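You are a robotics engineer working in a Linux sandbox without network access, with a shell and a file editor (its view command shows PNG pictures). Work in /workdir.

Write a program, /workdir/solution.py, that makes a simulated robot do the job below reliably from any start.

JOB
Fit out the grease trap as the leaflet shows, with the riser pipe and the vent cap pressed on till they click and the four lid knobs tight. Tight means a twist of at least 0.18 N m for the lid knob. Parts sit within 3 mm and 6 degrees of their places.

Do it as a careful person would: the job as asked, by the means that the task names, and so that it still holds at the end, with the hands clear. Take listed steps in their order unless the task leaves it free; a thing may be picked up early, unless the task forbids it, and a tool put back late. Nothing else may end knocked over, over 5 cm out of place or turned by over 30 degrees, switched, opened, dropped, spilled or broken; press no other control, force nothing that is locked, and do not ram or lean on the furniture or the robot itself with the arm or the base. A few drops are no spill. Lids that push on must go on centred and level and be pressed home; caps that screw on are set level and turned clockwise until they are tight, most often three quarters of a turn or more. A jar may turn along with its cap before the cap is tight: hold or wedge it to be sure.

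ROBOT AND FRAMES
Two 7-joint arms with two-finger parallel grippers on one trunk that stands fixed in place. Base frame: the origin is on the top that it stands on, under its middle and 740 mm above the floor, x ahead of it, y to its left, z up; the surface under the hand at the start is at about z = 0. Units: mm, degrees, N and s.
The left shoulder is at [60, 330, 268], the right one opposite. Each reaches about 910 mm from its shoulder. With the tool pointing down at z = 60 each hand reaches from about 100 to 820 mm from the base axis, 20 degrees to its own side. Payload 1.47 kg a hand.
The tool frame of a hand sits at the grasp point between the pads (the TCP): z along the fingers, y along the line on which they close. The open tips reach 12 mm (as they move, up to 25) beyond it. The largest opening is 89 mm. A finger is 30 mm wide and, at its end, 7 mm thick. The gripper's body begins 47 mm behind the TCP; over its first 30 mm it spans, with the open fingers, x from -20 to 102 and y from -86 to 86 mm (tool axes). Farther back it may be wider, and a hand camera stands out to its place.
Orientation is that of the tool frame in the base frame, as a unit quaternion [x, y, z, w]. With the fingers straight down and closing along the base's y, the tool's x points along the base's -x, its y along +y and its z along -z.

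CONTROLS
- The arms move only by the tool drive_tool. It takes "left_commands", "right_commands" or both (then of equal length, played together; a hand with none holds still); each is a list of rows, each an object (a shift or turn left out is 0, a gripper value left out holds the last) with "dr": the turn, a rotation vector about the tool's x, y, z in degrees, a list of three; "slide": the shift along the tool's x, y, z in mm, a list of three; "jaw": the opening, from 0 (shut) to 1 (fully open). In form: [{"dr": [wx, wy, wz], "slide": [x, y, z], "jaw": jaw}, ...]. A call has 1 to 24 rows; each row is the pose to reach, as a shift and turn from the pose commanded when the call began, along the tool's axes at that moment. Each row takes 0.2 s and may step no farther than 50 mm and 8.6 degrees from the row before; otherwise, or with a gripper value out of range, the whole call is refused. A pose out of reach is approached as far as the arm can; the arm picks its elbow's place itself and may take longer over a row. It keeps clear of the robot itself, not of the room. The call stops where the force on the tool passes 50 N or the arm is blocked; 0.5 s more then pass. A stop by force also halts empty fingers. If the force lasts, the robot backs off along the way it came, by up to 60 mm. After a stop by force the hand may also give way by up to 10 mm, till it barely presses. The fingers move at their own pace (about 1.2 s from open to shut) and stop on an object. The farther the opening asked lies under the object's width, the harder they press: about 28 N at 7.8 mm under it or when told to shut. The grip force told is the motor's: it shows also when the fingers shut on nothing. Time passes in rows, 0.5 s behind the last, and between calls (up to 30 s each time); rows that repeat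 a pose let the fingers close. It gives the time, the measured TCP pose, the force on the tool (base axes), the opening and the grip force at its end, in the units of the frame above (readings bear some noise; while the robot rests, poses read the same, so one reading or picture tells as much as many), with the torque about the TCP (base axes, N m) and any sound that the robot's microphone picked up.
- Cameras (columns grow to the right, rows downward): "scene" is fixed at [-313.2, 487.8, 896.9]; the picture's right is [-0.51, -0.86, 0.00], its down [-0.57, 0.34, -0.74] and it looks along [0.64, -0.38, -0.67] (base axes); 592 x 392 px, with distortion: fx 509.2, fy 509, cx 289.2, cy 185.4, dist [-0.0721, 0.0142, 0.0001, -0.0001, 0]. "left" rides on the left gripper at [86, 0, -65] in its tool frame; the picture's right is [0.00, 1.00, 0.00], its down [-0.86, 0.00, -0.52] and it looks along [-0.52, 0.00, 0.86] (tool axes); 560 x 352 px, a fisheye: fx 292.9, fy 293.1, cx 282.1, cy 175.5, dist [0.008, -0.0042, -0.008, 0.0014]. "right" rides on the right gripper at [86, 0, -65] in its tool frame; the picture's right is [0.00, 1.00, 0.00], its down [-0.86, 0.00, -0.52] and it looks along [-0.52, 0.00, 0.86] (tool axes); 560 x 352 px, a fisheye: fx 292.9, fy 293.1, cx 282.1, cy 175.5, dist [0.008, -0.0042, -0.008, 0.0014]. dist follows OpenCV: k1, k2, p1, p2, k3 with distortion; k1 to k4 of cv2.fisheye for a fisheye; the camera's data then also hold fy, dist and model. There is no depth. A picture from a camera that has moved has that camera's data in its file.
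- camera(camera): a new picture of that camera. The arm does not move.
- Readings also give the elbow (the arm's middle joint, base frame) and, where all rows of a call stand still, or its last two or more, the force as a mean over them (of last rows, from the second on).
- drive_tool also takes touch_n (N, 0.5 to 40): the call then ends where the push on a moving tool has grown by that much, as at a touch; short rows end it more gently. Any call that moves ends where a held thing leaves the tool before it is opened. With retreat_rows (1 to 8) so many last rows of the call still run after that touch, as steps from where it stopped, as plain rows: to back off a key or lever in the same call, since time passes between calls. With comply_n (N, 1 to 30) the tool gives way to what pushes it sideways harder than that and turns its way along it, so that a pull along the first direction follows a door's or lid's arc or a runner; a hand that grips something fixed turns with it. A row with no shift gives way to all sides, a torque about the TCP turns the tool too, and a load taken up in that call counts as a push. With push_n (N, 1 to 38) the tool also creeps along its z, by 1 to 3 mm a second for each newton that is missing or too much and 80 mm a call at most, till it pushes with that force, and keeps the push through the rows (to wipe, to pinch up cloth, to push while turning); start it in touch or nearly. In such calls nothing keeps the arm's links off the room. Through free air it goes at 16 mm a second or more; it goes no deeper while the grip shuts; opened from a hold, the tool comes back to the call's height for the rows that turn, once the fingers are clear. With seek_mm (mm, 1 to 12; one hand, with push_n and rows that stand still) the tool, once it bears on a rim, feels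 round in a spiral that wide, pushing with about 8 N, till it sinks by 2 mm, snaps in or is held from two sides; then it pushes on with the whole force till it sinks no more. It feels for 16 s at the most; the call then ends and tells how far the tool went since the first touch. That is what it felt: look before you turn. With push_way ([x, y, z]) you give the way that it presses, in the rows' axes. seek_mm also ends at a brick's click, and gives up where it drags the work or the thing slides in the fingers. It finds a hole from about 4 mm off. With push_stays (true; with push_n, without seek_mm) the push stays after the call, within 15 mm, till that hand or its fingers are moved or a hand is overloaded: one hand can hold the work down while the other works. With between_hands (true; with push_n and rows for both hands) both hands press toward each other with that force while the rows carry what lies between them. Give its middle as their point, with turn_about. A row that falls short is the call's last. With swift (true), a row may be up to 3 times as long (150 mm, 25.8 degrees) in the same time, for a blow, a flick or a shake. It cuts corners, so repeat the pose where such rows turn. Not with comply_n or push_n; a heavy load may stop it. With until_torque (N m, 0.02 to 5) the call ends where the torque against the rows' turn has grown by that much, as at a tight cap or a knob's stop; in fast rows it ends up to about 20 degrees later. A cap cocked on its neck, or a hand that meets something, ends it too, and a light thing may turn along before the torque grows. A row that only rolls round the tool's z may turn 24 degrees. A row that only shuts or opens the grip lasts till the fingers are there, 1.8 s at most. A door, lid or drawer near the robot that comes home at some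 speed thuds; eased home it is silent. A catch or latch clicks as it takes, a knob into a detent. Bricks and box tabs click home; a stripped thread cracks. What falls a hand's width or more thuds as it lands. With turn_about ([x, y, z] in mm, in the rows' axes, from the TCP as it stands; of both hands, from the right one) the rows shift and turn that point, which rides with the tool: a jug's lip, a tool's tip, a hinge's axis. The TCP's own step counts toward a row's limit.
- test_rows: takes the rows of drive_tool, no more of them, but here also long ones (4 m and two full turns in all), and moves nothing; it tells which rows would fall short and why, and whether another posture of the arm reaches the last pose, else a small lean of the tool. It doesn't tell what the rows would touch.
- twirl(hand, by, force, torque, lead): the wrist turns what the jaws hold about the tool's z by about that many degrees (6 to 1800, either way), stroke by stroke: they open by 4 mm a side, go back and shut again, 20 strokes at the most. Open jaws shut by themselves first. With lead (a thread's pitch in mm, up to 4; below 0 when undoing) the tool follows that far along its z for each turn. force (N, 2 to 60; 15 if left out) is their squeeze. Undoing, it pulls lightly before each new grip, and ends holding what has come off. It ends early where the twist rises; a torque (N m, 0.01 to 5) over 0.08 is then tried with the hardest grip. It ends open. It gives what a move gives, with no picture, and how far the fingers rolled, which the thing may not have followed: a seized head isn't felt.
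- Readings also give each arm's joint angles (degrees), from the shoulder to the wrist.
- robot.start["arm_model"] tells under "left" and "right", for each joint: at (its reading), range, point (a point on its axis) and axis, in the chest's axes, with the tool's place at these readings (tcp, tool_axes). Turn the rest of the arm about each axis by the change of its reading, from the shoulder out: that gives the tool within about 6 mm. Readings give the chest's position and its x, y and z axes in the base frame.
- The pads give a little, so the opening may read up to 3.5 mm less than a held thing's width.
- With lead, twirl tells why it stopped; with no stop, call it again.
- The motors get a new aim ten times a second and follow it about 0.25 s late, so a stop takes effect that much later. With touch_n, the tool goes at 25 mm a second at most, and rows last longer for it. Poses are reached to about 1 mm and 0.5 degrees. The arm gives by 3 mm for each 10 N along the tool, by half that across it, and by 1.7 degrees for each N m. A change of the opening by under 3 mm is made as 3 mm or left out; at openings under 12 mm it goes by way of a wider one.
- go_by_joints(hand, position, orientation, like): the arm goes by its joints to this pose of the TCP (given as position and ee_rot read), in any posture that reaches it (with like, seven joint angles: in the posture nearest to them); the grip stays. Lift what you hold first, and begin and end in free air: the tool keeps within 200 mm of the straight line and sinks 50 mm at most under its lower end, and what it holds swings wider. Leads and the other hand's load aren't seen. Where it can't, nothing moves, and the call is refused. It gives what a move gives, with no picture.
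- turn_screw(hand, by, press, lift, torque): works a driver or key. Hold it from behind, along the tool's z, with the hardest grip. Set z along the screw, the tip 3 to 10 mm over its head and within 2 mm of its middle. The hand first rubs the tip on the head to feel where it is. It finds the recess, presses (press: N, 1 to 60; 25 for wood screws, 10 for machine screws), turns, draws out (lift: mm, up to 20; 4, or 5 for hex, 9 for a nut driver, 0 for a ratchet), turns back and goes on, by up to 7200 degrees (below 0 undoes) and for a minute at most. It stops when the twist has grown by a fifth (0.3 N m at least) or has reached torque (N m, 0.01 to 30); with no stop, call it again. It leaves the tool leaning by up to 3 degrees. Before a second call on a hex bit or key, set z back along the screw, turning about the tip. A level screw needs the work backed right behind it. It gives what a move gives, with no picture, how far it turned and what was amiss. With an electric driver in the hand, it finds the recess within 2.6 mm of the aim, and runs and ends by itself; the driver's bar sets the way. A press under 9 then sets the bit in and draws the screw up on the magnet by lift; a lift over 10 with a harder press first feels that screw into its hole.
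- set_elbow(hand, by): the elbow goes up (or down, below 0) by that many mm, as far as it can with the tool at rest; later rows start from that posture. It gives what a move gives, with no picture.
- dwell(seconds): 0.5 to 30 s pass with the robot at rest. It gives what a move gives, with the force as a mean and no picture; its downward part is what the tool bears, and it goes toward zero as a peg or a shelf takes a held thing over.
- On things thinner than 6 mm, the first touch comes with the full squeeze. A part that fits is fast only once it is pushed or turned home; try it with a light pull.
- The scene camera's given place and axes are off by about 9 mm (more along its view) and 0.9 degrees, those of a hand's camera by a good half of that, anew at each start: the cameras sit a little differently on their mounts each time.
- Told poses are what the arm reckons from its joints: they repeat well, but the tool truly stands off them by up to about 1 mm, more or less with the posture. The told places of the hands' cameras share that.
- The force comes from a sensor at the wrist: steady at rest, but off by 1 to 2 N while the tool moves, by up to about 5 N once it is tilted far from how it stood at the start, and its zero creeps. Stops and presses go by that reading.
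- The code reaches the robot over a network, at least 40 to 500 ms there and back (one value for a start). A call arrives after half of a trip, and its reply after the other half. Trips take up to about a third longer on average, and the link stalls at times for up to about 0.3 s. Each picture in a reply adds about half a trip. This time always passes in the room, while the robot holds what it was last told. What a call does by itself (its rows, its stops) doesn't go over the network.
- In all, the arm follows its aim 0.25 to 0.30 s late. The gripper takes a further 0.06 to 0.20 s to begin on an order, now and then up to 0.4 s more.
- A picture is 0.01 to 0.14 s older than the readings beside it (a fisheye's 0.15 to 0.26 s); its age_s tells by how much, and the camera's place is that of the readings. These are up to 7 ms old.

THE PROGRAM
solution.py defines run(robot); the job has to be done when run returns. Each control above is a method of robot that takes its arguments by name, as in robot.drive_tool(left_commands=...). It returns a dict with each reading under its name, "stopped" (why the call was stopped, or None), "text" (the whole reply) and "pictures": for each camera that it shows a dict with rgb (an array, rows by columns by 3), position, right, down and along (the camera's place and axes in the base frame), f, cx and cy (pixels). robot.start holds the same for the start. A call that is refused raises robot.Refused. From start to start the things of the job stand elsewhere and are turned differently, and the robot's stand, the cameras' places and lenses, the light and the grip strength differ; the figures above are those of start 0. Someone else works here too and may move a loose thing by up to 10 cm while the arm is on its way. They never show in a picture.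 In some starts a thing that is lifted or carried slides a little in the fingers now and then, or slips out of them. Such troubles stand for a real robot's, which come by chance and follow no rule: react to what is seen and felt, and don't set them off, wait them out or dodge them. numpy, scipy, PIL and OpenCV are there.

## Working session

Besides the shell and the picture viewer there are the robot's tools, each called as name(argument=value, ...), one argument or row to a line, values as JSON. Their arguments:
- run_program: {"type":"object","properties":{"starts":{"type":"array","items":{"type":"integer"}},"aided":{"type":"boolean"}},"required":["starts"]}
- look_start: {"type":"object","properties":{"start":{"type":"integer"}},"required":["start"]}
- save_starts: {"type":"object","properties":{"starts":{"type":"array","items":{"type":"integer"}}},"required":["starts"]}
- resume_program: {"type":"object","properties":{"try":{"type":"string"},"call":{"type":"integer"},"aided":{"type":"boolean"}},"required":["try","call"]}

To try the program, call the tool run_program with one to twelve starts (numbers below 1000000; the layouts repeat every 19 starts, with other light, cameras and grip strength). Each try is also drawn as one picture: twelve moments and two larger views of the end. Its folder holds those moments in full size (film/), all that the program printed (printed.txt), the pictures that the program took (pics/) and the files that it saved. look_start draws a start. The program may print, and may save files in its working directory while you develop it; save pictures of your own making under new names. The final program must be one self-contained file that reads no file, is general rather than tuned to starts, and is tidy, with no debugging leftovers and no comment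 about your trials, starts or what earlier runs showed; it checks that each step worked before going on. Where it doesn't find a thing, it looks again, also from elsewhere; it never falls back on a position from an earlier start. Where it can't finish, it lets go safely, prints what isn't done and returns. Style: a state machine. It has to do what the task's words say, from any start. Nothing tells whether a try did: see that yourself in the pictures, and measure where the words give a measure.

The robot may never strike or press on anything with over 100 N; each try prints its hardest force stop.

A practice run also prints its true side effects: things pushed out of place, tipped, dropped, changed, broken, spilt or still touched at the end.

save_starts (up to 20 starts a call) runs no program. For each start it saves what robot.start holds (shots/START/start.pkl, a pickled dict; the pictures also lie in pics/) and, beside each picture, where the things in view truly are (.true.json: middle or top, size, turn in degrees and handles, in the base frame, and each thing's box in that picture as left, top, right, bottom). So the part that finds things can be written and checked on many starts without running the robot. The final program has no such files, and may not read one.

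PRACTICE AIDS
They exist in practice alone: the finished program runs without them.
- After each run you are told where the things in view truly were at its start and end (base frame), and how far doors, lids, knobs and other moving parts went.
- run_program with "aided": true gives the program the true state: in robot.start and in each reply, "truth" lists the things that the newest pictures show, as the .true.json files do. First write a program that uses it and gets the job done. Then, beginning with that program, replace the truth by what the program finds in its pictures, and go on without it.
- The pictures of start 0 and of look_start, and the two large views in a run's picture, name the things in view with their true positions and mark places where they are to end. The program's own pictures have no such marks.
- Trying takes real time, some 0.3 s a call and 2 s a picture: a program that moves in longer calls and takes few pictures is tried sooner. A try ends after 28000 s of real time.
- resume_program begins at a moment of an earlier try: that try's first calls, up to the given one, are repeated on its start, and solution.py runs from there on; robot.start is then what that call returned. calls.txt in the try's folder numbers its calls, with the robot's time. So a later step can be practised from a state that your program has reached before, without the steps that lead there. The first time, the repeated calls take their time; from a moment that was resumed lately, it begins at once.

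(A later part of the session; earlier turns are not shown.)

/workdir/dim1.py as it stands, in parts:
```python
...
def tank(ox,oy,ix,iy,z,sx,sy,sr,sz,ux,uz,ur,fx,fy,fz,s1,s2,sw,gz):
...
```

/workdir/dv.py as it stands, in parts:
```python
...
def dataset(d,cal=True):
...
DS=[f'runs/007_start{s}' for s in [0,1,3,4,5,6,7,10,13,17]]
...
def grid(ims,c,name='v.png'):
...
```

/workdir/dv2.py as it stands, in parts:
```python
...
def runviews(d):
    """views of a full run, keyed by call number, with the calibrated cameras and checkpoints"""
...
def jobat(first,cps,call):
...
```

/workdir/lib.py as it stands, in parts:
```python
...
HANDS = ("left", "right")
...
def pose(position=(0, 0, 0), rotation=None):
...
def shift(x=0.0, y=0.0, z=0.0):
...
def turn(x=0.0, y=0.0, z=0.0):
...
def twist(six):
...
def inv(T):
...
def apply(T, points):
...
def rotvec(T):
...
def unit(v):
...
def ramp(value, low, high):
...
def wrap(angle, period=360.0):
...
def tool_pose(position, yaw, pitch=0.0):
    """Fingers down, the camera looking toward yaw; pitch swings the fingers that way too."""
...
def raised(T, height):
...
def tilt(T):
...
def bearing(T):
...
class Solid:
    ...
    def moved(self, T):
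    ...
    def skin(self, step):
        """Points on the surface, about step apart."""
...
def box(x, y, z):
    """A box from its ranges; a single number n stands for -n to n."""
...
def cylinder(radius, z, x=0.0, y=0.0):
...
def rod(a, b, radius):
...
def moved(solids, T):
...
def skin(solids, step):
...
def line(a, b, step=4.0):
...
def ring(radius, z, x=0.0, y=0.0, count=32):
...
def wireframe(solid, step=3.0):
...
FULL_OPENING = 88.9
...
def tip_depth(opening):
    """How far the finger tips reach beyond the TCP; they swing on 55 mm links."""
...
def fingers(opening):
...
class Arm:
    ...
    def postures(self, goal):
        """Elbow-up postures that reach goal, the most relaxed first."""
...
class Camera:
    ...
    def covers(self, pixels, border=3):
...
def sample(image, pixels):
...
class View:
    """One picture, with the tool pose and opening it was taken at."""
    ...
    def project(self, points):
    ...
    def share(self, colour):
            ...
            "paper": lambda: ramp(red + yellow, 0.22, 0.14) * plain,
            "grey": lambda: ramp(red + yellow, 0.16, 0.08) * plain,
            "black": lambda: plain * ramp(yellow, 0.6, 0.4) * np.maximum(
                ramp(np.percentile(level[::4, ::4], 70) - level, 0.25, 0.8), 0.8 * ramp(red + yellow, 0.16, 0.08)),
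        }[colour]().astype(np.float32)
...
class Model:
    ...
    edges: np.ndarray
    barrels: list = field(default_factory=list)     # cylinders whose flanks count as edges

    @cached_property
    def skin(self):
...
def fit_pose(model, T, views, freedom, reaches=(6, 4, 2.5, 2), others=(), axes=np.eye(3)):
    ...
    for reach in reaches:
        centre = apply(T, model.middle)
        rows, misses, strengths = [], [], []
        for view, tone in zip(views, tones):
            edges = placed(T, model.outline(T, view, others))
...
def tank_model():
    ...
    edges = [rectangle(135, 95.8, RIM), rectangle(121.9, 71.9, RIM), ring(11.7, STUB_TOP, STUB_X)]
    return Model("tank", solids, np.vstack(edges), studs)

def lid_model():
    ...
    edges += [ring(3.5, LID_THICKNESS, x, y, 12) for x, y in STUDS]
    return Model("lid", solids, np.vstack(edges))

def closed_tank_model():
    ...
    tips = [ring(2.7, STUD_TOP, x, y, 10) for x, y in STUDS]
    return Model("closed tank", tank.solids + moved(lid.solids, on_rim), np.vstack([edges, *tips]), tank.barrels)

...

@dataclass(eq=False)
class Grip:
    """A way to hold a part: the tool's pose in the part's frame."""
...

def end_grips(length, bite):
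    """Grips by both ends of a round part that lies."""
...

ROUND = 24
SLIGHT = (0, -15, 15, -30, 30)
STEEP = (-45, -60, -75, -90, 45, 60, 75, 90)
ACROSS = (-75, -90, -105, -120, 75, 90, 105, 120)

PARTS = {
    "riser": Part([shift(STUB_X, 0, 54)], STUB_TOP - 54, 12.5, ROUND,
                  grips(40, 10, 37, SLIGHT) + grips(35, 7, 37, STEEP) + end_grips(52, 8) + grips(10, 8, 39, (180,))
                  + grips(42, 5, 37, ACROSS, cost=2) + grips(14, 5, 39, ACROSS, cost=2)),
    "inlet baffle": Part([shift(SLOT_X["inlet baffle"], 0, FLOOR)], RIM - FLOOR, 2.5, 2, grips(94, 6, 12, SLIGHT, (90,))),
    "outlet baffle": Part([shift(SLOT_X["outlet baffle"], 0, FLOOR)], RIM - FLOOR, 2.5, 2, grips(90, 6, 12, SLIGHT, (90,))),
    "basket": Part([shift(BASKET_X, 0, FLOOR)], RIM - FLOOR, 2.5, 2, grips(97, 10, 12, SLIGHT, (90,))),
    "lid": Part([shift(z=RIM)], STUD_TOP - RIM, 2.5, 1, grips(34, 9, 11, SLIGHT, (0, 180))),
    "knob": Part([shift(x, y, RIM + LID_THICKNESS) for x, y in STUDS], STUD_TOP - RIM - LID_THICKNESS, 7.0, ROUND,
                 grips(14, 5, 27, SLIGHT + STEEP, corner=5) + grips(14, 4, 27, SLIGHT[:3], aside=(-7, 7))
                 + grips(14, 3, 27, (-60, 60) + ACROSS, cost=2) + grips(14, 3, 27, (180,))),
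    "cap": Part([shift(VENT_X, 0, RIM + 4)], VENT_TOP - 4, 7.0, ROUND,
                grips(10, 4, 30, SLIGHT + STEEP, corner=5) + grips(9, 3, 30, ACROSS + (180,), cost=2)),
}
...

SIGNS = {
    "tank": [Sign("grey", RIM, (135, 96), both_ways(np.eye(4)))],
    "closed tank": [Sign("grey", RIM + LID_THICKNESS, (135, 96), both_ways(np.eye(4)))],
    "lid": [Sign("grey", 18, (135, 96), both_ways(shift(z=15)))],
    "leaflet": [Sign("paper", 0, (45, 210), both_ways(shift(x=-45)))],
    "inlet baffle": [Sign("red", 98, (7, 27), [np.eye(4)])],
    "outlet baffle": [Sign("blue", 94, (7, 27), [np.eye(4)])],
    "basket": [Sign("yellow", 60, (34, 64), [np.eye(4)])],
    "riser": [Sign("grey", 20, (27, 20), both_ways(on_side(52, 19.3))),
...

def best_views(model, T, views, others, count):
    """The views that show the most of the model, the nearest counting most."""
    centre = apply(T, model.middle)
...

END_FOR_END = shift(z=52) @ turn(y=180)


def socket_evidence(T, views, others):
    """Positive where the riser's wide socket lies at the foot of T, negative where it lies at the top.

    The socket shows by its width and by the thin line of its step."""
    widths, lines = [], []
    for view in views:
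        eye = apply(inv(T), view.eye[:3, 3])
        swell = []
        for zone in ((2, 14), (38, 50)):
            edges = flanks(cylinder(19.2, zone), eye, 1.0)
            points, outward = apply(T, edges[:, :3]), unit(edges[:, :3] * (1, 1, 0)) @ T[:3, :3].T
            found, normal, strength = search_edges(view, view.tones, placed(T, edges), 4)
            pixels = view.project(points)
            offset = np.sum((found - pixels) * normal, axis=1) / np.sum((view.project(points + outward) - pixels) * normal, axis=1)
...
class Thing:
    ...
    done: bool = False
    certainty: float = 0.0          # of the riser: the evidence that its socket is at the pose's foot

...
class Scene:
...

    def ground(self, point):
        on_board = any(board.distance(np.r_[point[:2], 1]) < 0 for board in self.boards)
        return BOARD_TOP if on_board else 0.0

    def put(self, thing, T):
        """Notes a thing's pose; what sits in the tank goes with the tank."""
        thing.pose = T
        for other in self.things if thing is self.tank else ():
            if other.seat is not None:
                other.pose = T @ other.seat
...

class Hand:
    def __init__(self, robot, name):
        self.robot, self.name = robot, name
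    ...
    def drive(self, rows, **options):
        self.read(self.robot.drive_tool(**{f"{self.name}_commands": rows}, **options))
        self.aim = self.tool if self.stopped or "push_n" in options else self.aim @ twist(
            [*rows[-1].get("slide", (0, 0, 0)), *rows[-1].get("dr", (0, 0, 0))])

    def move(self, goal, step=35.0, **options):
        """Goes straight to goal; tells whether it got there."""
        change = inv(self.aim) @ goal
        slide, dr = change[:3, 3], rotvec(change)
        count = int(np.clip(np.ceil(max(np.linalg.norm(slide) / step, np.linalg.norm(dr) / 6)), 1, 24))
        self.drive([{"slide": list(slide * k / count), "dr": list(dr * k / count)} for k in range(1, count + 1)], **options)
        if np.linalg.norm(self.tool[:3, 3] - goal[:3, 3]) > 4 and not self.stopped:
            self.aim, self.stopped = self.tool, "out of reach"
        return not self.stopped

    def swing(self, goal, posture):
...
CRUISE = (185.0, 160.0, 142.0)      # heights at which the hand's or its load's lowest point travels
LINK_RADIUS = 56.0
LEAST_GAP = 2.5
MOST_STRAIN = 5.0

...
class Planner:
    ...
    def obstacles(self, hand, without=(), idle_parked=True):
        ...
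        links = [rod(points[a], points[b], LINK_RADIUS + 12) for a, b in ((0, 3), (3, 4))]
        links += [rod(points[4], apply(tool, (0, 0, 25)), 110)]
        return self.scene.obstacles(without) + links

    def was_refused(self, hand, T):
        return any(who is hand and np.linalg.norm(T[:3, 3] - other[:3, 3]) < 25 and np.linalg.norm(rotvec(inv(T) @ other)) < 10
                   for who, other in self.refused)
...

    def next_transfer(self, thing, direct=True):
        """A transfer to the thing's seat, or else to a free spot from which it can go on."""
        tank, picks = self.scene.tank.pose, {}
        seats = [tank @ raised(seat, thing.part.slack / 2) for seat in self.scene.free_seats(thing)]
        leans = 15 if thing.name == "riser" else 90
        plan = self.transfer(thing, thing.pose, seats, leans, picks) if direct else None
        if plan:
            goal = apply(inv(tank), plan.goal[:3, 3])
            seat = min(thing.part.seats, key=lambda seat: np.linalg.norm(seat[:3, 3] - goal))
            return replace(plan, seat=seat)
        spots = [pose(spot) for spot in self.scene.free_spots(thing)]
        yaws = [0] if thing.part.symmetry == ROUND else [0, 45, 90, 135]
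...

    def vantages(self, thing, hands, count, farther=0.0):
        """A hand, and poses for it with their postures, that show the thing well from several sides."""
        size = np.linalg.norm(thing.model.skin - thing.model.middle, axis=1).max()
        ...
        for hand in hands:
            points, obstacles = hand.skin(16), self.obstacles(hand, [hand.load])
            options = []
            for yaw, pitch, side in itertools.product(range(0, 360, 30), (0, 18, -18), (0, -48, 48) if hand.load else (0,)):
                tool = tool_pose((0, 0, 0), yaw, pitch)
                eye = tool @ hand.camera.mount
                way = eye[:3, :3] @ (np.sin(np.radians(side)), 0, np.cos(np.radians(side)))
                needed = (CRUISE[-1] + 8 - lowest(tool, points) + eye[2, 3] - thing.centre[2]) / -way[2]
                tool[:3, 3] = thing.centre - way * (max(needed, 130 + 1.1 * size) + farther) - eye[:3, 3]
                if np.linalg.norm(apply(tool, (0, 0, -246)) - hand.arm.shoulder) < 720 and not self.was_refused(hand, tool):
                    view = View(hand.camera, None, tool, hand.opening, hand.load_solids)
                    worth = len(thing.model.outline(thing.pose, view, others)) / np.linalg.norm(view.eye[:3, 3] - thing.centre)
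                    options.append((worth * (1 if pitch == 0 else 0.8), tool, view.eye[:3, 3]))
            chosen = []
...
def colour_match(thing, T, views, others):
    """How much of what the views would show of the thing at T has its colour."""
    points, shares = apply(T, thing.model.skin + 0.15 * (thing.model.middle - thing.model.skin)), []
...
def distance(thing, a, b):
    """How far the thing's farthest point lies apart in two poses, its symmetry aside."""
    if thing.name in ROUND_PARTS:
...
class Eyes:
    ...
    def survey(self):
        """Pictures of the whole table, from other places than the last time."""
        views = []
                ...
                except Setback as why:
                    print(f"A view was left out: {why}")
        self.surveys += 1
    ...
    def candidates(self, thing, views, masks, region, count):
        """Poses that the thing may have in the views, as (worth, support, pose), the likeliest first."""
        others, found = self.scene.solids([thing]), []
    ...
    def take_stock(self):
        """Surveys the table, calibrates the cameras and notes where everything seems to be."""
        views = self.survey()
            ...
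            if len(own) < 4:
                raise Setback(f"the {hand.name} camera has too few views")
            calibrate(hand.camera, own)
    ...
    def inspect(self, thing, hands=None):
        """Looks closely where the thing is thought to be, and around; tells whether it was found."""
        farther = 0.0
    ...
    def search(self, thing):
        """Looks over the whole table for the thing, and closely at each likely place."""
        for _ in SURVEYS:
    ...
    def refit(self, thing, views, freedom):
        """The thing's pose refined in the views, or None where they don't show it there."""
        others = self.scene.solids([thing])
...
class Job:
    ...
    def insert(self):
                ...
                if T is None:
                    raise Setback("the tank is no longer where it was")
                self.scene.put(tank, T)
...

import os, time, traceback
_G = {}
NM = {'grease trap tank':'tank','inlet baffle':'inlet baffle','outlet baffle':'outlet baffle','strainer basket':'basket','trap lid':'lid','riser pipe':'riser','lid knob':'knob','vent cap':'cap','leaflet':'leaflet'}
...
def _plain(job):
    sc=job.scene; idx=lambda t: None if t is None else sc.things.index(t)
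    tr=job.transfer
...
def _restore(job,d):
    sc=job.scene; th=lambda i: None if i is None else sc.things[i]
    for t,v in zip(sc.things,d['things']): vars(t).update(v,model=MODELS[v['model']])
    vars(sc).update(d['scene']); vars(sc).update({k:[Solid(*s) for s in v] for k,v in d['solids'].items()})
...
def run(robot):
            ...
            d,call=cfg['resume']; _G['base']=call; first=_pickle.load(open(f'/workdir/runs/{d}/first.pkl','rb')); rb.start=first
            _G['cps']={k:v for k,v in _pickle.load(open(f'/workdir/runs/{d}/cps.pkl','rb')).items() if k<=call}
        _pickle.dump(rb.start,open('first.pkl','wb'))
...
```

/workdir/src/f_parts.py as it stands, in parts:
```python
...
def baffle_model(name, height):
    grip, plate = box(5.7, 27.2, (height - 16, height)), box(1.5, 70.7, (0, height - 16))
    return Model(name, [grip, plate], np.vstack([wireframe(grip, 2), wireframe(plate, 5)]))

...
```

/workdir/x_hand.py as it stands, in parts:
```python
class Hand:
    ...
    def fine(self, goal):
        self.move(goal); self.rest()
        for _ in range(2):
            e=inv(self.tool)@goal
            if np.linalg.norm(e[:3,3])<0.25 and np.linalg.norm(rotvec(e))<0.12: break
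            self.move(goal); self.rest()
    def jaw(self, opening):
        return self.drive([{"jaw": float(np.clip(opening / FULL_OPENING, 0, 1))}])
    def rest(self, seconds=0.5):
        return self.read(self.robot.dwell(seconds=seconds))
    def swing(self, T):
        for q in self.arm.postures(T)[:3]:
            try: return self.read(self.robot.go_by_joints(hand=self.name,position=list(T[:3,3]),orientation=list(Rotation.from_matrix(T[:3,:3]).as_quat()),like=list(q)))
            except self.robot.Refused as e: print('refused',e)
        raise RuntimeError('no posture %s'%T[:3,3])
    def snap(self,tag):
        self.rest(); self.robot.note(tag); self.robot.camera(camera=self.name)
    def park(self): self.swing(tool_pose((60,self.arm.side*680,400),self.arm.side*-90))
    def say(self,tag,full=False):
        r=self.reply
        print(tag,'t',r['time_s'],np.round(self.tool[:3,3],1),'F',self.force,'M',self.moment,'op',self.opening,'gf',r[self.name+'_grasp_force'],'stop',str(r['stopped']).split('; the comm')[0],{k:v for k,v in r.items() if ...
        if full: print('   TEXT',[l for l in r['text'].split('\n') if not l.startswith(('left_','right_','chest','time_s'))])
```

View /workdir/v.png

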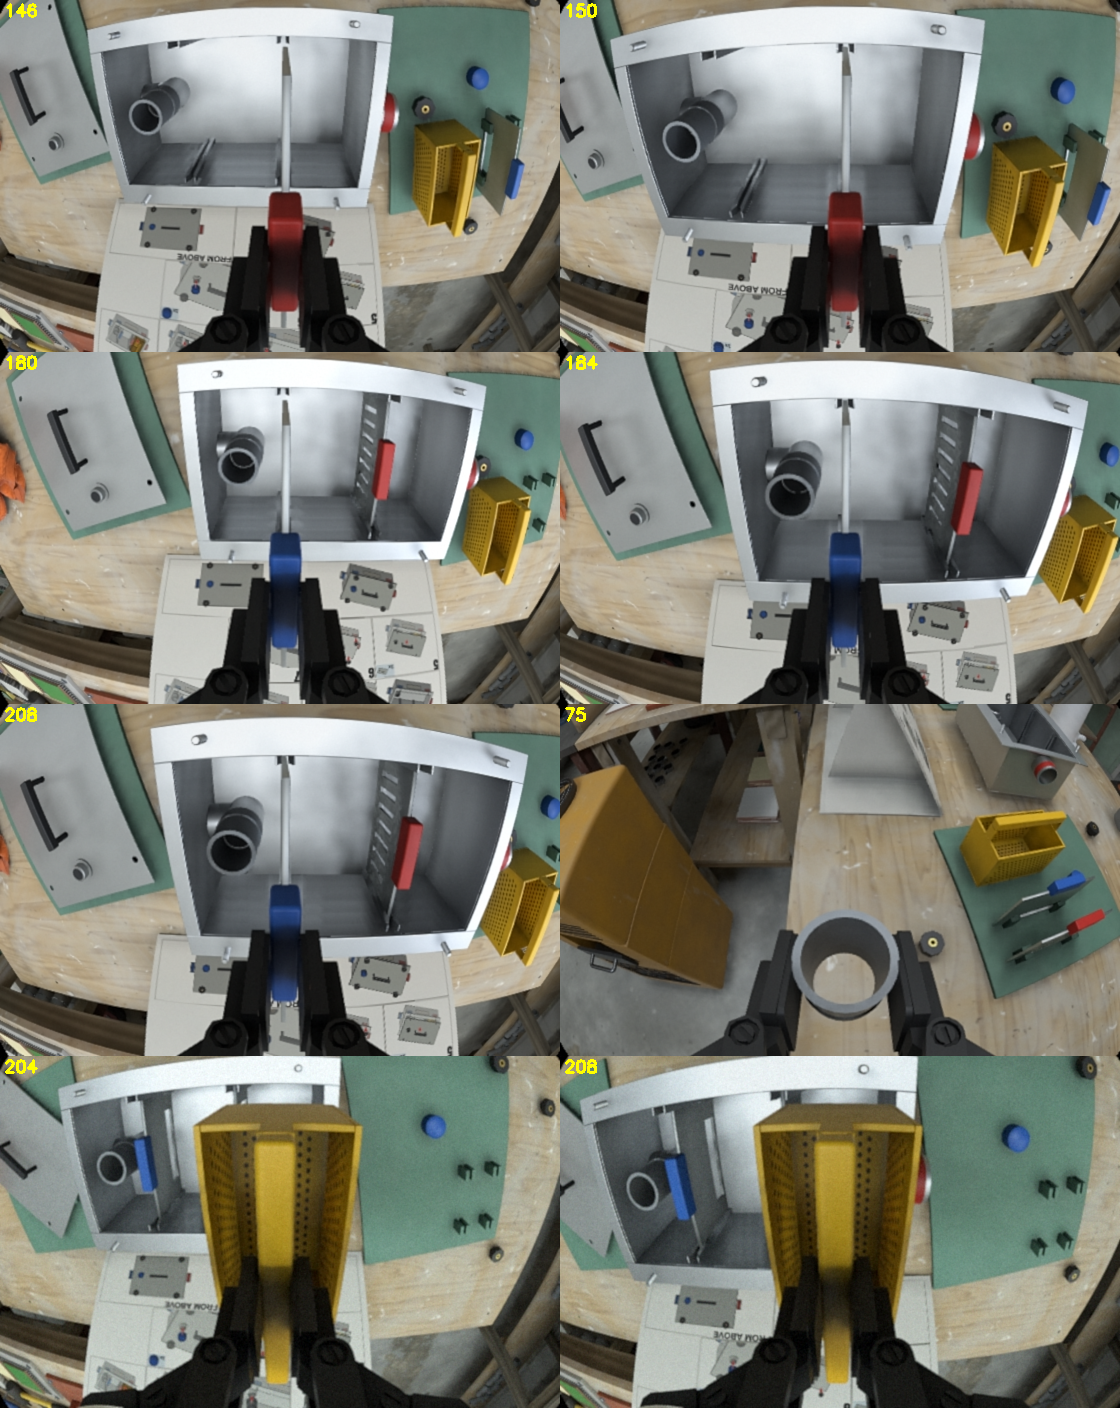

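```bash
cd /workdir && cat > tmp1.py <<'E'
from dv2 import *
V,cps,R,first=runviews('runs/014_start28')
V2,*_=runviews('runs/014_start19')
def crop(v,z=4): return cv2.resize(v.rgb[25:330,245:325,::-1],None,fx=z,fy=z,interpolation=cv2.INTER_CUBIC)
grid([crop(V[k],3) for k in (146,180,208)]+[crop(V2[k],3) for k in (121,174)],5)
E
python3 tmp1.py
```

```text
(no output)
```

View /workdir/v.png

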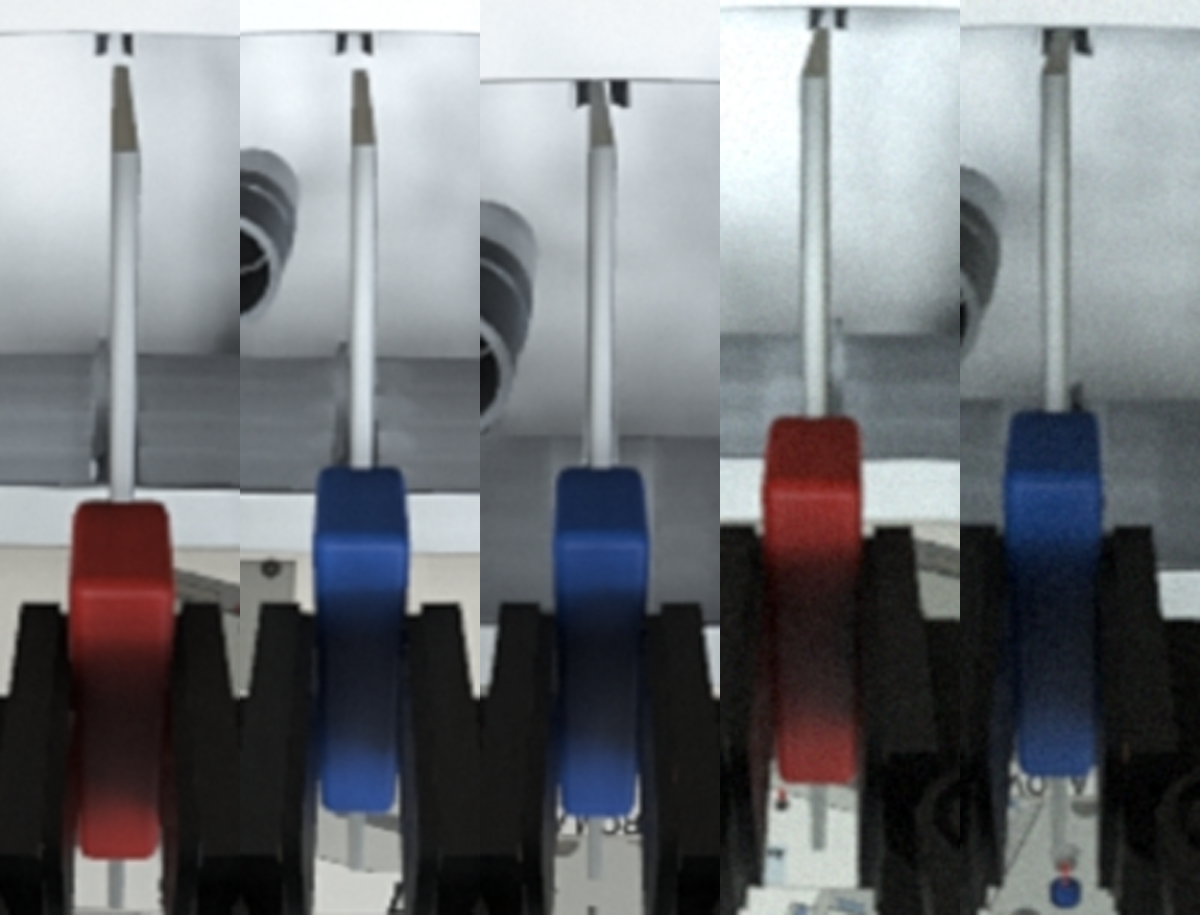

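```bash
cd /workdir && python3 - <<'E'
import re
p='src/f_parts.py'; s=open(p).read()
s=s.replace('''    return Model(name, [grip, plate], np.vstack([wireframe(grip, 2), wireframe(plate, 5)]))''',
'''    corners = [line((-0.8, y, z), (0.8, y, z), 0.2) for y in (-70.7, 70.7) for z in (0, height - 16)]
    ends = [line((-4, y, z), (4, y, z), 1) for y in (-27.2, 27.2) for z in (height - 16, height)]
    return Model(name, [grip, plate], np.vstack([wireframe(grip, 2.5), wireframe(plate, 5), *corners, *ends]))''')
open(p,'w').write(s)
E
cat > inh.py <<'E'
from dv2 import *
def slid_fit(model,start,view,spin):
    bare=View(view.camera,view.rgb,view.tool,view.opening); axes=view.tool[:3,:3]
    pivot=view.tool@shift(z=12)
    out=[]
    for drop in (0,4,8,12,16):
        T,s=fit_pose(model,raised(start,-drop),[bare],(1.5,1,5,0,0,spin),(6,4,2.5,2),axes=axes); out.append((s,T,'a%d'%drop))
    s0,T0,_=max(out,key=lambda o:o[0])
    for pitch in (0,-4,4,-9,9):
        T,s=fit_pose(model,pivot@turn(y=pitch)@inv(pivot)@T0,[bare],(5,1,5,spin,5,spin),(8,5,3,2,2),axes=axes); out.append((s,T,'b%d'%pitch))
    return out
for d,ks in (('runs/014_start28',(146,150,180,184,192,196,204,208,214,218,75,100,104)),('runs/014_start19',(72,76,121,125,170,174,204,208,246,250))):
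    V,cps,R,first=runviews(d)
    for k in ks:
        job=jobat(first,cps,k-1); th=job.thing; v=V[k]; h=job.transfer.hand
        start=v.tool@inv(job.transfer.grip.tool); t0=time.time()
        out=slid_fit(th.model,start,v,0 if th.name in ROUND_PARTS else 1)
        t=[t for t in v.truth if NM.get(t['name'])==th.name][0]
        def show(o):
            s,T,tag=o; C=apply(T,th.model.middle); e=(C-t['centre'])@v.tool[:3,:3]
            return '%s s%.2f e%s t%.1f'%(tag,s,e.round(1),tilt(T))
        print(k,th.name[:6],'slide %.1f tilt %d |'%(apply(start,th.model.middle)[2]-t['centre'][2],t['tilt']),show(max(out[:5],key=lambda o:o[0])),'|',show(max(out[5:],key=lambda o:o[0])),np.round([o[0] for o in out],2),'%.1fs'%(time.time()-t0))
E
python3 inh.py
```

```text
146 inlet  slide 0.3 tilt 0 | a0 s0.72 e[-1.1  1.2  1.2] t0.2 | b-4 s0.74 e[-1.1  1.   1.2] t0.2 [0.72 0.72 0.45 0.46 0.34 0.74 0.74 0.54 0.51 0.49] 0.1s
150 inlet  slide 0.8 tilt 0 | a4 s0.65 e[-1.2  0.5  0.6] t0.2 | b4 s0.67 e[-1.2  0.3  0.6] t0.2 [0.65 0.65 0.42 0.38 0.34 0.66 0.66 0.67 0.48 0.46] 0.1s
180 outlet slide 10.3 tilt 0 | a12 s0.70 e[-1.   0.9  1.1] t0.2 | b0 s0.75 e[-1.2  0.5  1.1] t0.3 [0.39 0.7  0.7  0.7  0.26 0.75 0.54 0.53 0.49 0.45] 0.1s
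184 outlet slide 10.7 tilt 0 | a8 s0.64 e[-0.8  0.5  0.8] t0.2 | b4 s0.64 e[-0.8  0.5  0.8] t0.1 [0.35 0.48 0.64 0.64 0.37 0.62 0.63 0.64 0.5  0.4 ] 0.1s
192 outlet slide 9.9 tilt 1 | a12 s0.67 e[-0.2  0.3  1.5] t0.1 | b-4 s0.74 e[-0.5  0.1  1.5] t0.7 [0.38 0.67 0.67 0.67 0.43 0.74 0.74 0.55 0.5  0.47] 0.1s
196 outlet slide 10.2 tilt 1 | a12 s0.60 e[-1.1  1.2  1.3] t0.1 | b0 s0.63 e[-1.3  0.9  1.3] t0.6 [0.37 0.43 0.6  0.6  0.38 0.63 0.51 0.63 0.49 0.39] 0.1s
204 outlet slide 9.8 tilt 2 | a12 s0.47 e[1.  1.5 2.4] t0.3 | b-4 s0.72 e[-0.3  0.8  1.4] t1.9 [0.32 0.44 0.47 0.47 0.22 0.72 0.72 0.47 0.51 0.48] 0.1s
208 outlet slide 10.1 tilt 2 | a12 s0.46 e[1.  1.1 2.1] t0.3 | b-4 s0.66 e[0.1 0.3 1.1] t1.7 [0.32 0.35 0.46 0.46 0.2  0.63 0.66 0.64 0.47 0.38] 0.1s
214 outlet slide 10.8 tilt 2 | a8 s0.41 e[ 3.5  0.6 -1.8] t0.3 | b0 s0.71 e[-0.5  0.5  0.4] t2.3 [0.29 0.39 0.41 0.41 0.21 0.71 0.71 0.46 0.56 0.45] 0.1s
218 outlet slide 10.2 tilt 2 | a12 s0.49 e[0.6 0.2 2.6] t0.3 | b-4 s0.64 e[-1.   0.3  1.2] t2.2 [0.38 0.37 0.48 0.49 0.25 0.55 0.64 0.54 0.48 0.39] 0.1s
75 riser slide -0.9 tilt 1 | a0 s0.70 e[-0.1  0.9 -0.6] t0.2 | b4 s0.71 e[-0.1  0.9 -0.7] t0.5 [0.7  0.7  0.6  0.59 0.55 0.7  0.7  0.71 0.7  0.55] 0.1s
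100 riser slide -0.3 tilt 0 | a0 s0.63 e[ 0.7  0.4 -0.2] t0.2 | b4 s0.63 e[ 0.8  0.4 -0.2] t0.2 [0.63 0.32 0.25 0.15 0.17 0.63 0.63 0.63 0.63 0.51] 0.1s
104 riser slide -0.3 tilt 0 | a0 s0.63 e[ 0.2  0.6 -0.2] t0.2 | b0 s0.63 e[ 0.3  0.6 -0.2] t0.2 [0.63 0.3  0.22 0.16 0.2  0.63 0.62 0.63 0.62 0.54] 0.1s
72 riser slide -0.9 tilt 0 | a0 s0.71 e[-0.8  0.2  0.1] t0.2 | b-9 s0.71 e[-0.9  0.3  0.2] t0.2 [0.71 0.4  0.21 0.21 0.2  0.71 0.71 0.71 0.71 0.61] 0.1s
76 riser slide 0.2 tilt 0 | a0 s0.62 e[-0.8  0.3 -0.8] t0.0 | b-4 s0.63 e[-1.   0.3 -0.7] t0.2 [0.62 0.27 0.2  0.24 0.24 0.62 0.63 0.62 0.42 0.3 ] 0.1s
121 inlet  slide 2.4 tilt 0 | a0 s0.68 e[-0.9  0.7  1. ] t0.1 | b0 s0.69 e[-1.   0.6  1. ] t0.5 [0.68 0.68 0.68 0.43 0.44 0.69 0.69 0.55 0.51 0.39] 0.1s
125 inlet  slide 3.2 tilt 0 | a4 s0.59 e[-0.2  0.3  0.3] t0.4 | b4 s0.61 e[0.8 0.3 0.1] t0.9 [0.59 0.59 0.38 0.37 0.4  0.61 0.6  0.61 0.5  0.4 ] 0.1s
170 outlet slide 4.1 tilt 0 | a0 s0.63 e[-0.5  0.6  0.7] t0.2 | b-4 s0.70 e[-0.8  0.4  0.7] t0.6 [0.63 0.63 0.63 0.45 0.42 0.7  0.7  0.5  0.5  0.41] 0.1s
174 outlet slide 4.3 tilt 0 | a4 s0.59 e[0.3 1.2 0.3] t0.6 | b4 s0.60 e[0.3 1.2 0.4] t0.7 [0.48 0.59 0.59 0.35 0.31 0.6  0.53 0.6  0.52 0.41] 0.1s
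204 basket slide 0.4 tilt 0 | a0 s0.67 e[-1.2  0.8  0.1] t0.2 | b4 s0.67 e[-1.2  0.7  0. ] t0.1 [0.67 0.67 0.51 0.52 0.52 0.67 0.4  0.67 0.55 0.43] 0.1s
208 basket slide 0.7 tilt 0 | a4 s0.67 e[-0.9  0.6 -0.5] t0.2 | b0 s0.67 e[-0.8  0.5 -0.6] t0.5 [0.67 0.67 0.49 0.52 0.51 0.67 0.39 0.44 0.55 0.46] 0.1s
246 lid slide 0.8 tilt 0 | a4 s0.48 e[ 0.1  0.3 -0.7] t0.3 | b0 s0.50 e[ 0.2  0.2 -0.7] t0.1 [0.47 0.48 0.43 0.13 0.1  0.5  0.5  0.35 0.22 0.19] 0.1s
250 lid slide 1.1 tilt 0 | a0 s0.47 e[-0.4  0.8 -1. ] t0.3 | b4 s0.48 e[-0.3  0.7 -1. ] t0.1 [0.47 0.47 0.42 0.13 0.09 0.48 0.48 0.48 0.21 0.21] 0.1s
```

```bash
cd /workdir && cat > tmp1.py <<'E'
from dv2 import *
V,cps,R,first=runviews('runs/014_start19')
job=jobat(first,cps,233); T=job.scene.tank.pose
ims=[]
for k in (224,230,233,185,216,219,97,100):
    v=V[k]; items=[]
    for x,z in((-143,85),(143,36)):
        a=np.linspace(0,np.pi,12); P=np.c_[x+0*a,20.5*np.cos(a),z+20.5*np.sin(a)]
        p=v.project(apply(T,P))
        if v.camera.covers(p).all():
            c=p.mean(0); z_=5; o=c-30
            im=cv2.warpAffine(v.rgb[...,::-1],np.array([[z_,0,-o[0]*z_],[0,z_,-o[1]*z_]]),(300,300),flags=cv2.INTER_CUBIC)
            for q in (p-o)*z_: cv2.circle(im,tuple(q.astype(int)),2,(0,255,0),-1)
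            ims.append(im)
grid(ims,4)
E
python3 tmp1.py
```

```text
(no output)
```

View /workdir/v.png

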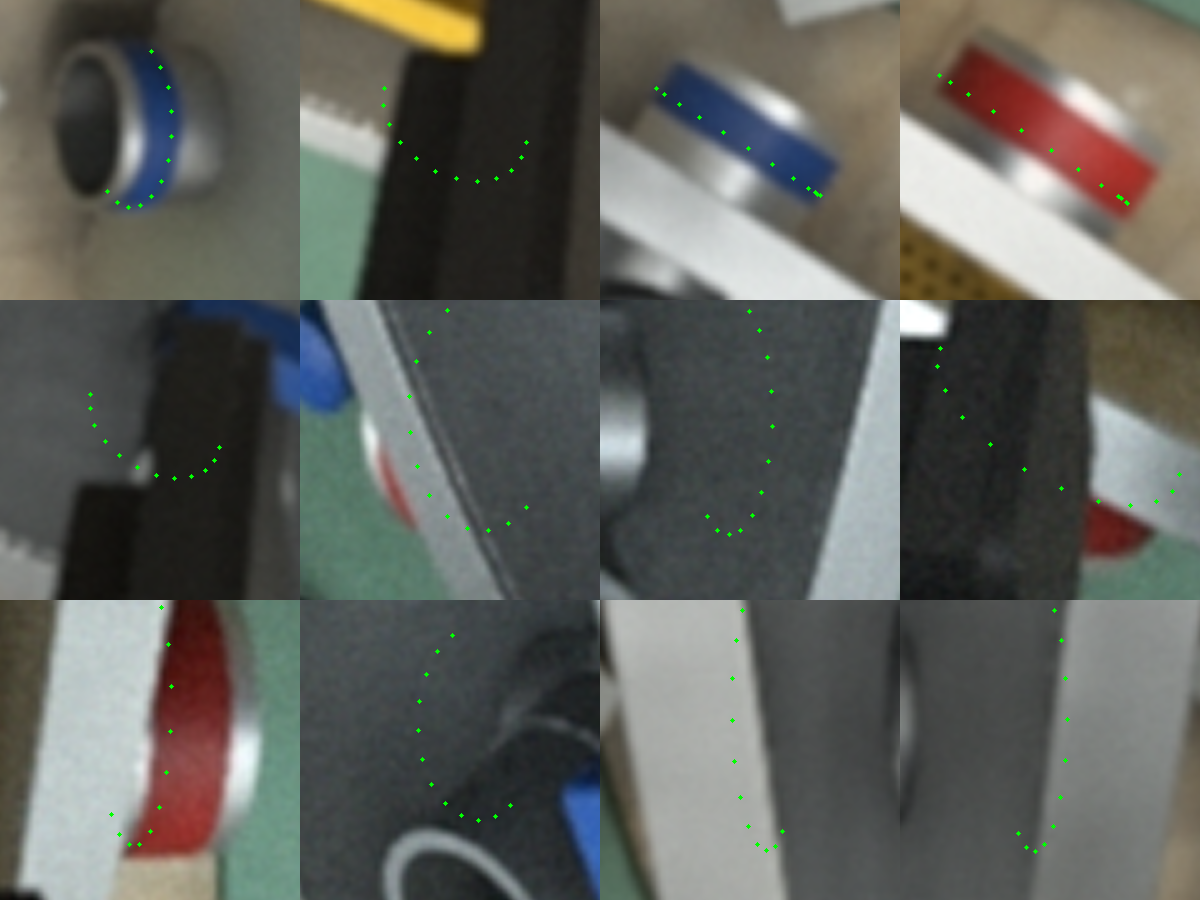

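```bash
cd /workdir && cp -r src src_v1 && python3 - <<'E'
def edit(p,*pairs):
    s=open(p).read()
    for a,b in pairs:
        assert s.count(a)==1,(p,a,s.count(a))
        s=s.replace(a,b)
    open(p,'w').write(s)
edit('src/e_fit.py',
('''    barrels: list = field(default_factory=list)     # cylinders whose flanks count as edges
''','''    barrels: list = field(default_factory=list)     # cylinders whose flanks count as edges
    marks: list = field(default_factory=list)       # pairs of points and a colour that tell its ends apart
'''))
edit('src/d_view.py',
('''            "grey": lambda: ramp(red + yellow, 0.16, 0.08) * plain,
''','''            "grey": lambda: ramp(red + yellow, 0.16, 0.08) * plain,
            "dark": lambda: ramp(cv2.blur(level, (41, 41)) - level, 0.15, 0.5),
'''))
edit('src/f_parts.py',
('''    return Model("tank", solids, np.vstack(edges), studs)''',
'''    bands = [(apply(shift(x, 0, z) @ turn(y=90), ring(21, 0)[:, :3]), colour)
             for x, z, colour in ((-146, 85, "red"), (146, 36, "blue"))]
    return Model("tank", solids, np.vstack(edges), studs, bands)'''),
('''    return Model("lid", solids, np.vstack(edges))''',
'''    return Model("lid", solids, np.vstack(edges), marks=[(ring(3.5, VENT_TOP, VENT_X, count=12)[:, :3], "dark")])'''),
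('''    return Model("closed tank", tank.solids + moved(lid.solids, on_rim), np.vstack([edges, *tips]), tank.barrels)''',
'''    return Model("closed tank", tank.solids + moved(lid.solids, on_rim), np.vstack([edges, *tips]), tank.barrels, tank.marks)'''),
('''                  grips(40, 10, 37, SLIGHT) + grips(35, 7, 37, STEEP)''','''                  grips(40, 20, 37, SLIGHT[:1]) + grips(40, 10, 37, SLIGHT, cost=1.5) + grips(35, 7, 37, STEEP)'''),
('''RIM - FLOOR, 2.5, 2, grips(94, 6, 12, SLIGHT, (90,))),''','''RIM - FLOOR, 2.5, 2, bar_grips(94, 12, (90,))),'''),
('''RIM - FLOOR, 2.5, 2, grips(90, 6, 12, SLIGHT, (90,))),''','''RIM - FLOOR, 2.5, 2, bar_grips(90, 12, (90,))),'''),
('''RIM - FLOOR, 2.5, 2, grips(97, 10, 12, SLIGHT, (90,))),''','''RIM - FLOOR, 2.5, 2, bar_grips(97, 12, (90,))),'''),
('''2.5, 1, grips(34, 9, 11, SLIGHT, (0, 180))),''','''2.5, 1, bar_grips(34, 11, (0, 180))),'''),
('''                 grips(14, 5, 27, SLIGHT + STEEP, corner=5) + grips(14, 4, 27, SLIGHT[:3], aside=(-7, 7))''',
'''                 grips(14, 9, 27, SLIGHT[:1]) + grips(14, 5, 27, SLIGHT[1:] + STEEP, corner=5)
                 + grips(14, 4, 27, SLIGHT[:3], aside=(-7, 7))'''),
('''                grips(10, 4, 30, SLIGHT + STEEP, corner=5) + grips(9''','''                grips(10, 6, 30, SLIGHT[:1]) + grips(10, 4, 30, SLIGHT[1:] + STEEP, corner=5) + grips(9'''),
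('''def end_grips(length, bite):''','''def bar_grips(height, width, yaws):
    """Grips on a handle: a deep one holds best, a shallow one needs less room."""
    return grips(height, 20, width, SLIGHT[:1], yaws) + grips(height, 8, width, SLIGHT, yaws, cost=1.5)


def end_grips(length, bite):'''),
('''ROUND = 24
SLIGHT = (0, -15, 15, -30, 30)
STEEP = (-45, -60, -75, -90, 45, 60, 75, 90)
ACROSS = (-75, -90, -105, -120, 75, 90, 105, 120)

''',''),
('''@dataclass(eq=False)
class Grip:''','''ROUND = 24
SLIGHT = (0, -15, 15, -30, 30)
STEEP = (-45, -60, -75, -90, 45, 60, 75, 90)
ACROSS = (-75, -90, -105, -120, 75, 90, 105, 120)


@dataclass(eq=False)
class Grip:'''))
edit('src/g_find.py',
('''    "tank": [Sign("grey", RIM, (135, 96), both_ways(np.eye(4)))],
    "closed tank": [Sign("grey", RIM + LID_THICKNESS, (135, 96), both_ways(np.eye(4)))],
    "lid": [Sign("grey", 18, (135, 96), both_ways(shift(z=15)))],
''','''    "tank": [Sign("grey", RIM, (135, 96), [np.eye(4)])],
    "closed tank": [Sign("grey", RIM + LID_THICKNESS, (135, 96), [np.eye(4)])],
    "lid": [Sign("grey", 17, (135, 96), [shift(z=10), np.eye(4)])],
'''),
('''Sign("red", 98, (7, 27), [np.eye(4)])''','''Sign("red", 98, (7, 27), ROUGHLY)'''),
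('''Sign("blue", 94, (7, 27), [np.eye(4)])''','''Sign("blue", 94, (7, 27), ROUGHLY)'''),
('''Sign("yellow", 60, (34, 64), [np.eye(4)])''','''Sign("yellow", 60, (34, 64), ROUGHLY)'''),
('''SIGNS = {''','''ROUGHLY = [turn(z=yaw) for yaw in (0, -4, 4, -8, 8)]

SIGNS = {'''),
('''    centre = apply(T, model.middle)
    worth = [len(model.outline(T, view, others)) / np.linalg.norm(view.eye[:3, 3] - centre) for view in views]
''','''    worth = [view_worth(model, T, view, others) for view in views]
'''),
('''def best_views(model, T, views, others, count):
    """The views that show the most of the model, the nearest counting most."""''',
'''def view_worth(model, T, view, others):
    """Grows with how many of the model's edges the view shows, and how large."""
    pixels = view.project(apply(T, model.outline(T, view, others)[:, :3])).astype(np.float32)
    return len(pixels) * np.sqrt(cv2.contourArea(cv2.convexHull(pixels))) if len(pixels) > 2 else 0.0


def best_views(model, T, views, others, count):'''),
('''END_FOR_END = shift(z=52) @ turn(y=180)


def socket_evidence(T, views, others):''','''END_FOR_END = shift(z=52) @ turn(y=180)
HALF_TURN = turn(z=180)


def mark_evidence(model, T, views, others):
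    """Positive where the model's marks show as at T, negative where they show as with it turned half round."""
    evidence = 0.0
    for view, (marks, colour), (sign, P) in itertools.product(views, model.marks, ((1, T), (-1, T @ HALF_TURN))):
        points = apply(P, marks)
        points = points[view.sees(points, others) & view.sees(points, moved(model.solids, P), -1.0)]
        if len(points) > 3:
            evidence += 2 * sign * float(sample(view.share(colour), view.project(points)[None]).mean())
    return evidence


def socket_evidence(T, views, others):'''))
edit('src/h_scene.py',
('''    certainty: float = 0.0          # of the riser: the evidence that its socket is at the pose's foot''',
'''    certainty: float = 0.0          # the evidence that it lies that way round and not the other
    clicked: bool = False'''),
('''    def ground(self, point):
        on_board = any(board.distance(np.r_[point[:2], 1]) < 0 for board in self.boards)
        return BOARD_TOP if on_board else 0.0
''','''    def ground(self, point):
        on_board = any(board.distance(np.r_[point[:2], 1]) < 0 for board in self.boards)
        return BOARD_TOP if on_board else 0.0

    def close_tank(self):
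        """From here on the tank, its lid and what is under the lid count as one thing."""
        self.tank.model = MODELS["closed tank"]
        self.things = [thing for thing in self.things if thing.seat is None]
'''))
edit('src/i_hand.py',
('''        self.aim = self.tool if self.stopped or "push_n" in options else self.aim @ twist(
            [*rows[-1].get("slide", (0, 0, 0)), *rows[-1].get("dr", (0, 0, 0))])
''','''        if self.stopped or "push_n" in options:
            self.aim = self.tool
        else:
            self.aim = self.aim @ twist([*rows[-1].get("slide", (0, 0, 0)), *rows[-1].get("dr", (0, 0, 0))])
'''),
('''        change = inv(self.aim) @ goal
        slide, dr = change[:3, 3], rotvec(change)
        count = int(np.clip(np.ceil(max(np.linalg.norm(slide) / step, np.linalg.norm(dr) / 6)), 1, 24))
        self.drive([{"slide": list(slide * k / count), "dr": list(dr * k / count)} for k in range(1, count + 1)], **options)
        if np.linalg.norm(self.tool[:3, 3] - goal[:3, 3]) > 4 and not self.stopped:
            self.aim, self.stopped = self.tool, "out of reach"
        return not self.stopped
''','''        for _ in range(2):
            start = self.aim
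            slide, dr = (inv(start) @ goal)[:3, 3], rotvec(inv(start) @ goal)
            count = int(np.clip(np.ceil(max(np.linalg.norm(slide) / step, np.linalg.norm(dr) / 6)), 1, 24))
            self.drive([{"slide": list(slide * k / count), "dr": list(dr * k / count)} for k in range(1, count + 1)], **options)
            if self.stopped:
                share = np.clip((inv(start) @ self.tool)[:3, 3] @ slide / (slide @ slide + 1e-9), 0, 1)
                on_line = start @ twist(share * np.r_[slide, dr])
                self.aim = on_line if self.is_at(on_line) else self.tool
                return False
            if self.is_at(goal):
                return True
            self.aim = self.tool
        self.stopped = "the pose is out of reach"
        return False

    def is_at(self, T):
        return np.linalg.norm(self.tool[:3, 3] - T[:3, 3]) < 2.5

    def push_down(self, force, rows=5, **options):
        self.drive([{}] * rows, push_n=force, push_way=list(-self.aim[2, :3]), **options)
'''))
edit('src/j_plan.py',
('''        links += [rod(points[4], apply(tool, (0, 0, 25)), 110)]
''','''        links += [rod(points[4], apply(tool, (0, 0, 25)), 110), cylinder(SHOULDER_RADIUS, (180, 400), *points[0, :2])]
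'''),
('''LINK_RADIUS = 56.0
''','''LINK_RADIUS = 56.0
SHOULDER_RADIUS = 150.0             # the room that the other arm's shoulder claims
'''),
('''np.linalg.norm(T[:3, 3] - other[:3, 3]) < 25 and np.linalg.norm(rotvec(inv(T) @ other)) < 10''','''np.linalg.norm(T[:3, 3] - other[:3, 3]) < 50 and np.linalg.norm(rotvec(inv(T) @ other)) < 35'''),
('''            for yaw, pitch, side in itertools.product(range(0, 360, 30), (0, 18, -18), (0, -48, 48) if hand.load else (0,)):
                tool = tool_pose((0, 0, 0), yaw, pitch)
                eye = tool @ hand.camera.mount
                way = eye[:3, :3] @ (np.sin(np.radians(side)), 0, np.cos(np.radians(side)))
''','''            for yaw, pitch in itertools.product(range(0, 360, 30), (0, 18, -18)):
                tool = tool_pose((0, 0, 0), yaw, pitch)
                eye = tool @ hand.camera.mount
                way = eye[:3, :3] @ unit((0, -0.12, 1))
'''),
('''                    view = View(hand.camera, None, tool, hand.opening, hand.load_solids)
                    worth = len(thing.model.outline(thing.pose, view, others)) / np.linalg.norm(view.eye[:3, 3] - thing.centre)
''','''                    view = View(hand.camera, None, tool, hand.opening)
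                    worth = view_worth(thing.model, thing.pose, view, others)
'''),
('''    def vantages(self, thing, hands, count, farther=0.0):
        """A hand, and poses''','''    def vantages(self, thing, hands, count, farther=0.0):
        """One of the hands, and poses'''),
('''hand.skin(16), self.obstacles(hand, [hand.load])''','''hand.skin(16), self.obstacles(hand)'''),
('''    def next_transfer(self, thing, direct=True):
        """A transfer to the thing's seat, or else to a free spot from which it can go on."""
        tank, picks = self.scene.tank.pose, {}
        seats = [tank @ raised(seat, thing.part.slack / 2) for seat in self.scene.free_seats(thing)]
        leans = 15 if thing.name == "riser" else 90
        plan = self.transfer(thing, thing.pose, seats, leans, picks) if direct else None
        if plan:
            goal = apply(inv(tank), plan.goal[:3, 3])
            seat = min(thing.part.seats, key=lambda seat: np.linalg.norm(seat[:3, 3] - goal))
            return replace(plan, seat=seat)
''','''    def seat_poses(self, thing):
        return [self.scene.tank.pose @ raised(seat, thing.part.slack / 2) for seat in self.scene.free_seats(thing)]

    def seated(self, thing, plan):
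        """The plan with the seat noted that it leads to."""
        goal = apply(inv(self.scene.tank.pose), plan.goal[:3, 3])
        return replace(plan, seat=min(thing.part.seats, key=lambda seat: np.linalg.norm(seat[:3, 3] - goal)))

    def onward(self, plan, to_seat):
        """The plan made anew for the load as it now sits in the fingers: to a seat, or else to a free spot."""
        hand, thing = plan.hand, plan.hand.load
        grip = replace(plan.grip, tool=inv(hand.load_pose))
        place = to_seat and self.hold(hand, thing, grip, self.seat_poses(thing), (11, 7))
        if place:
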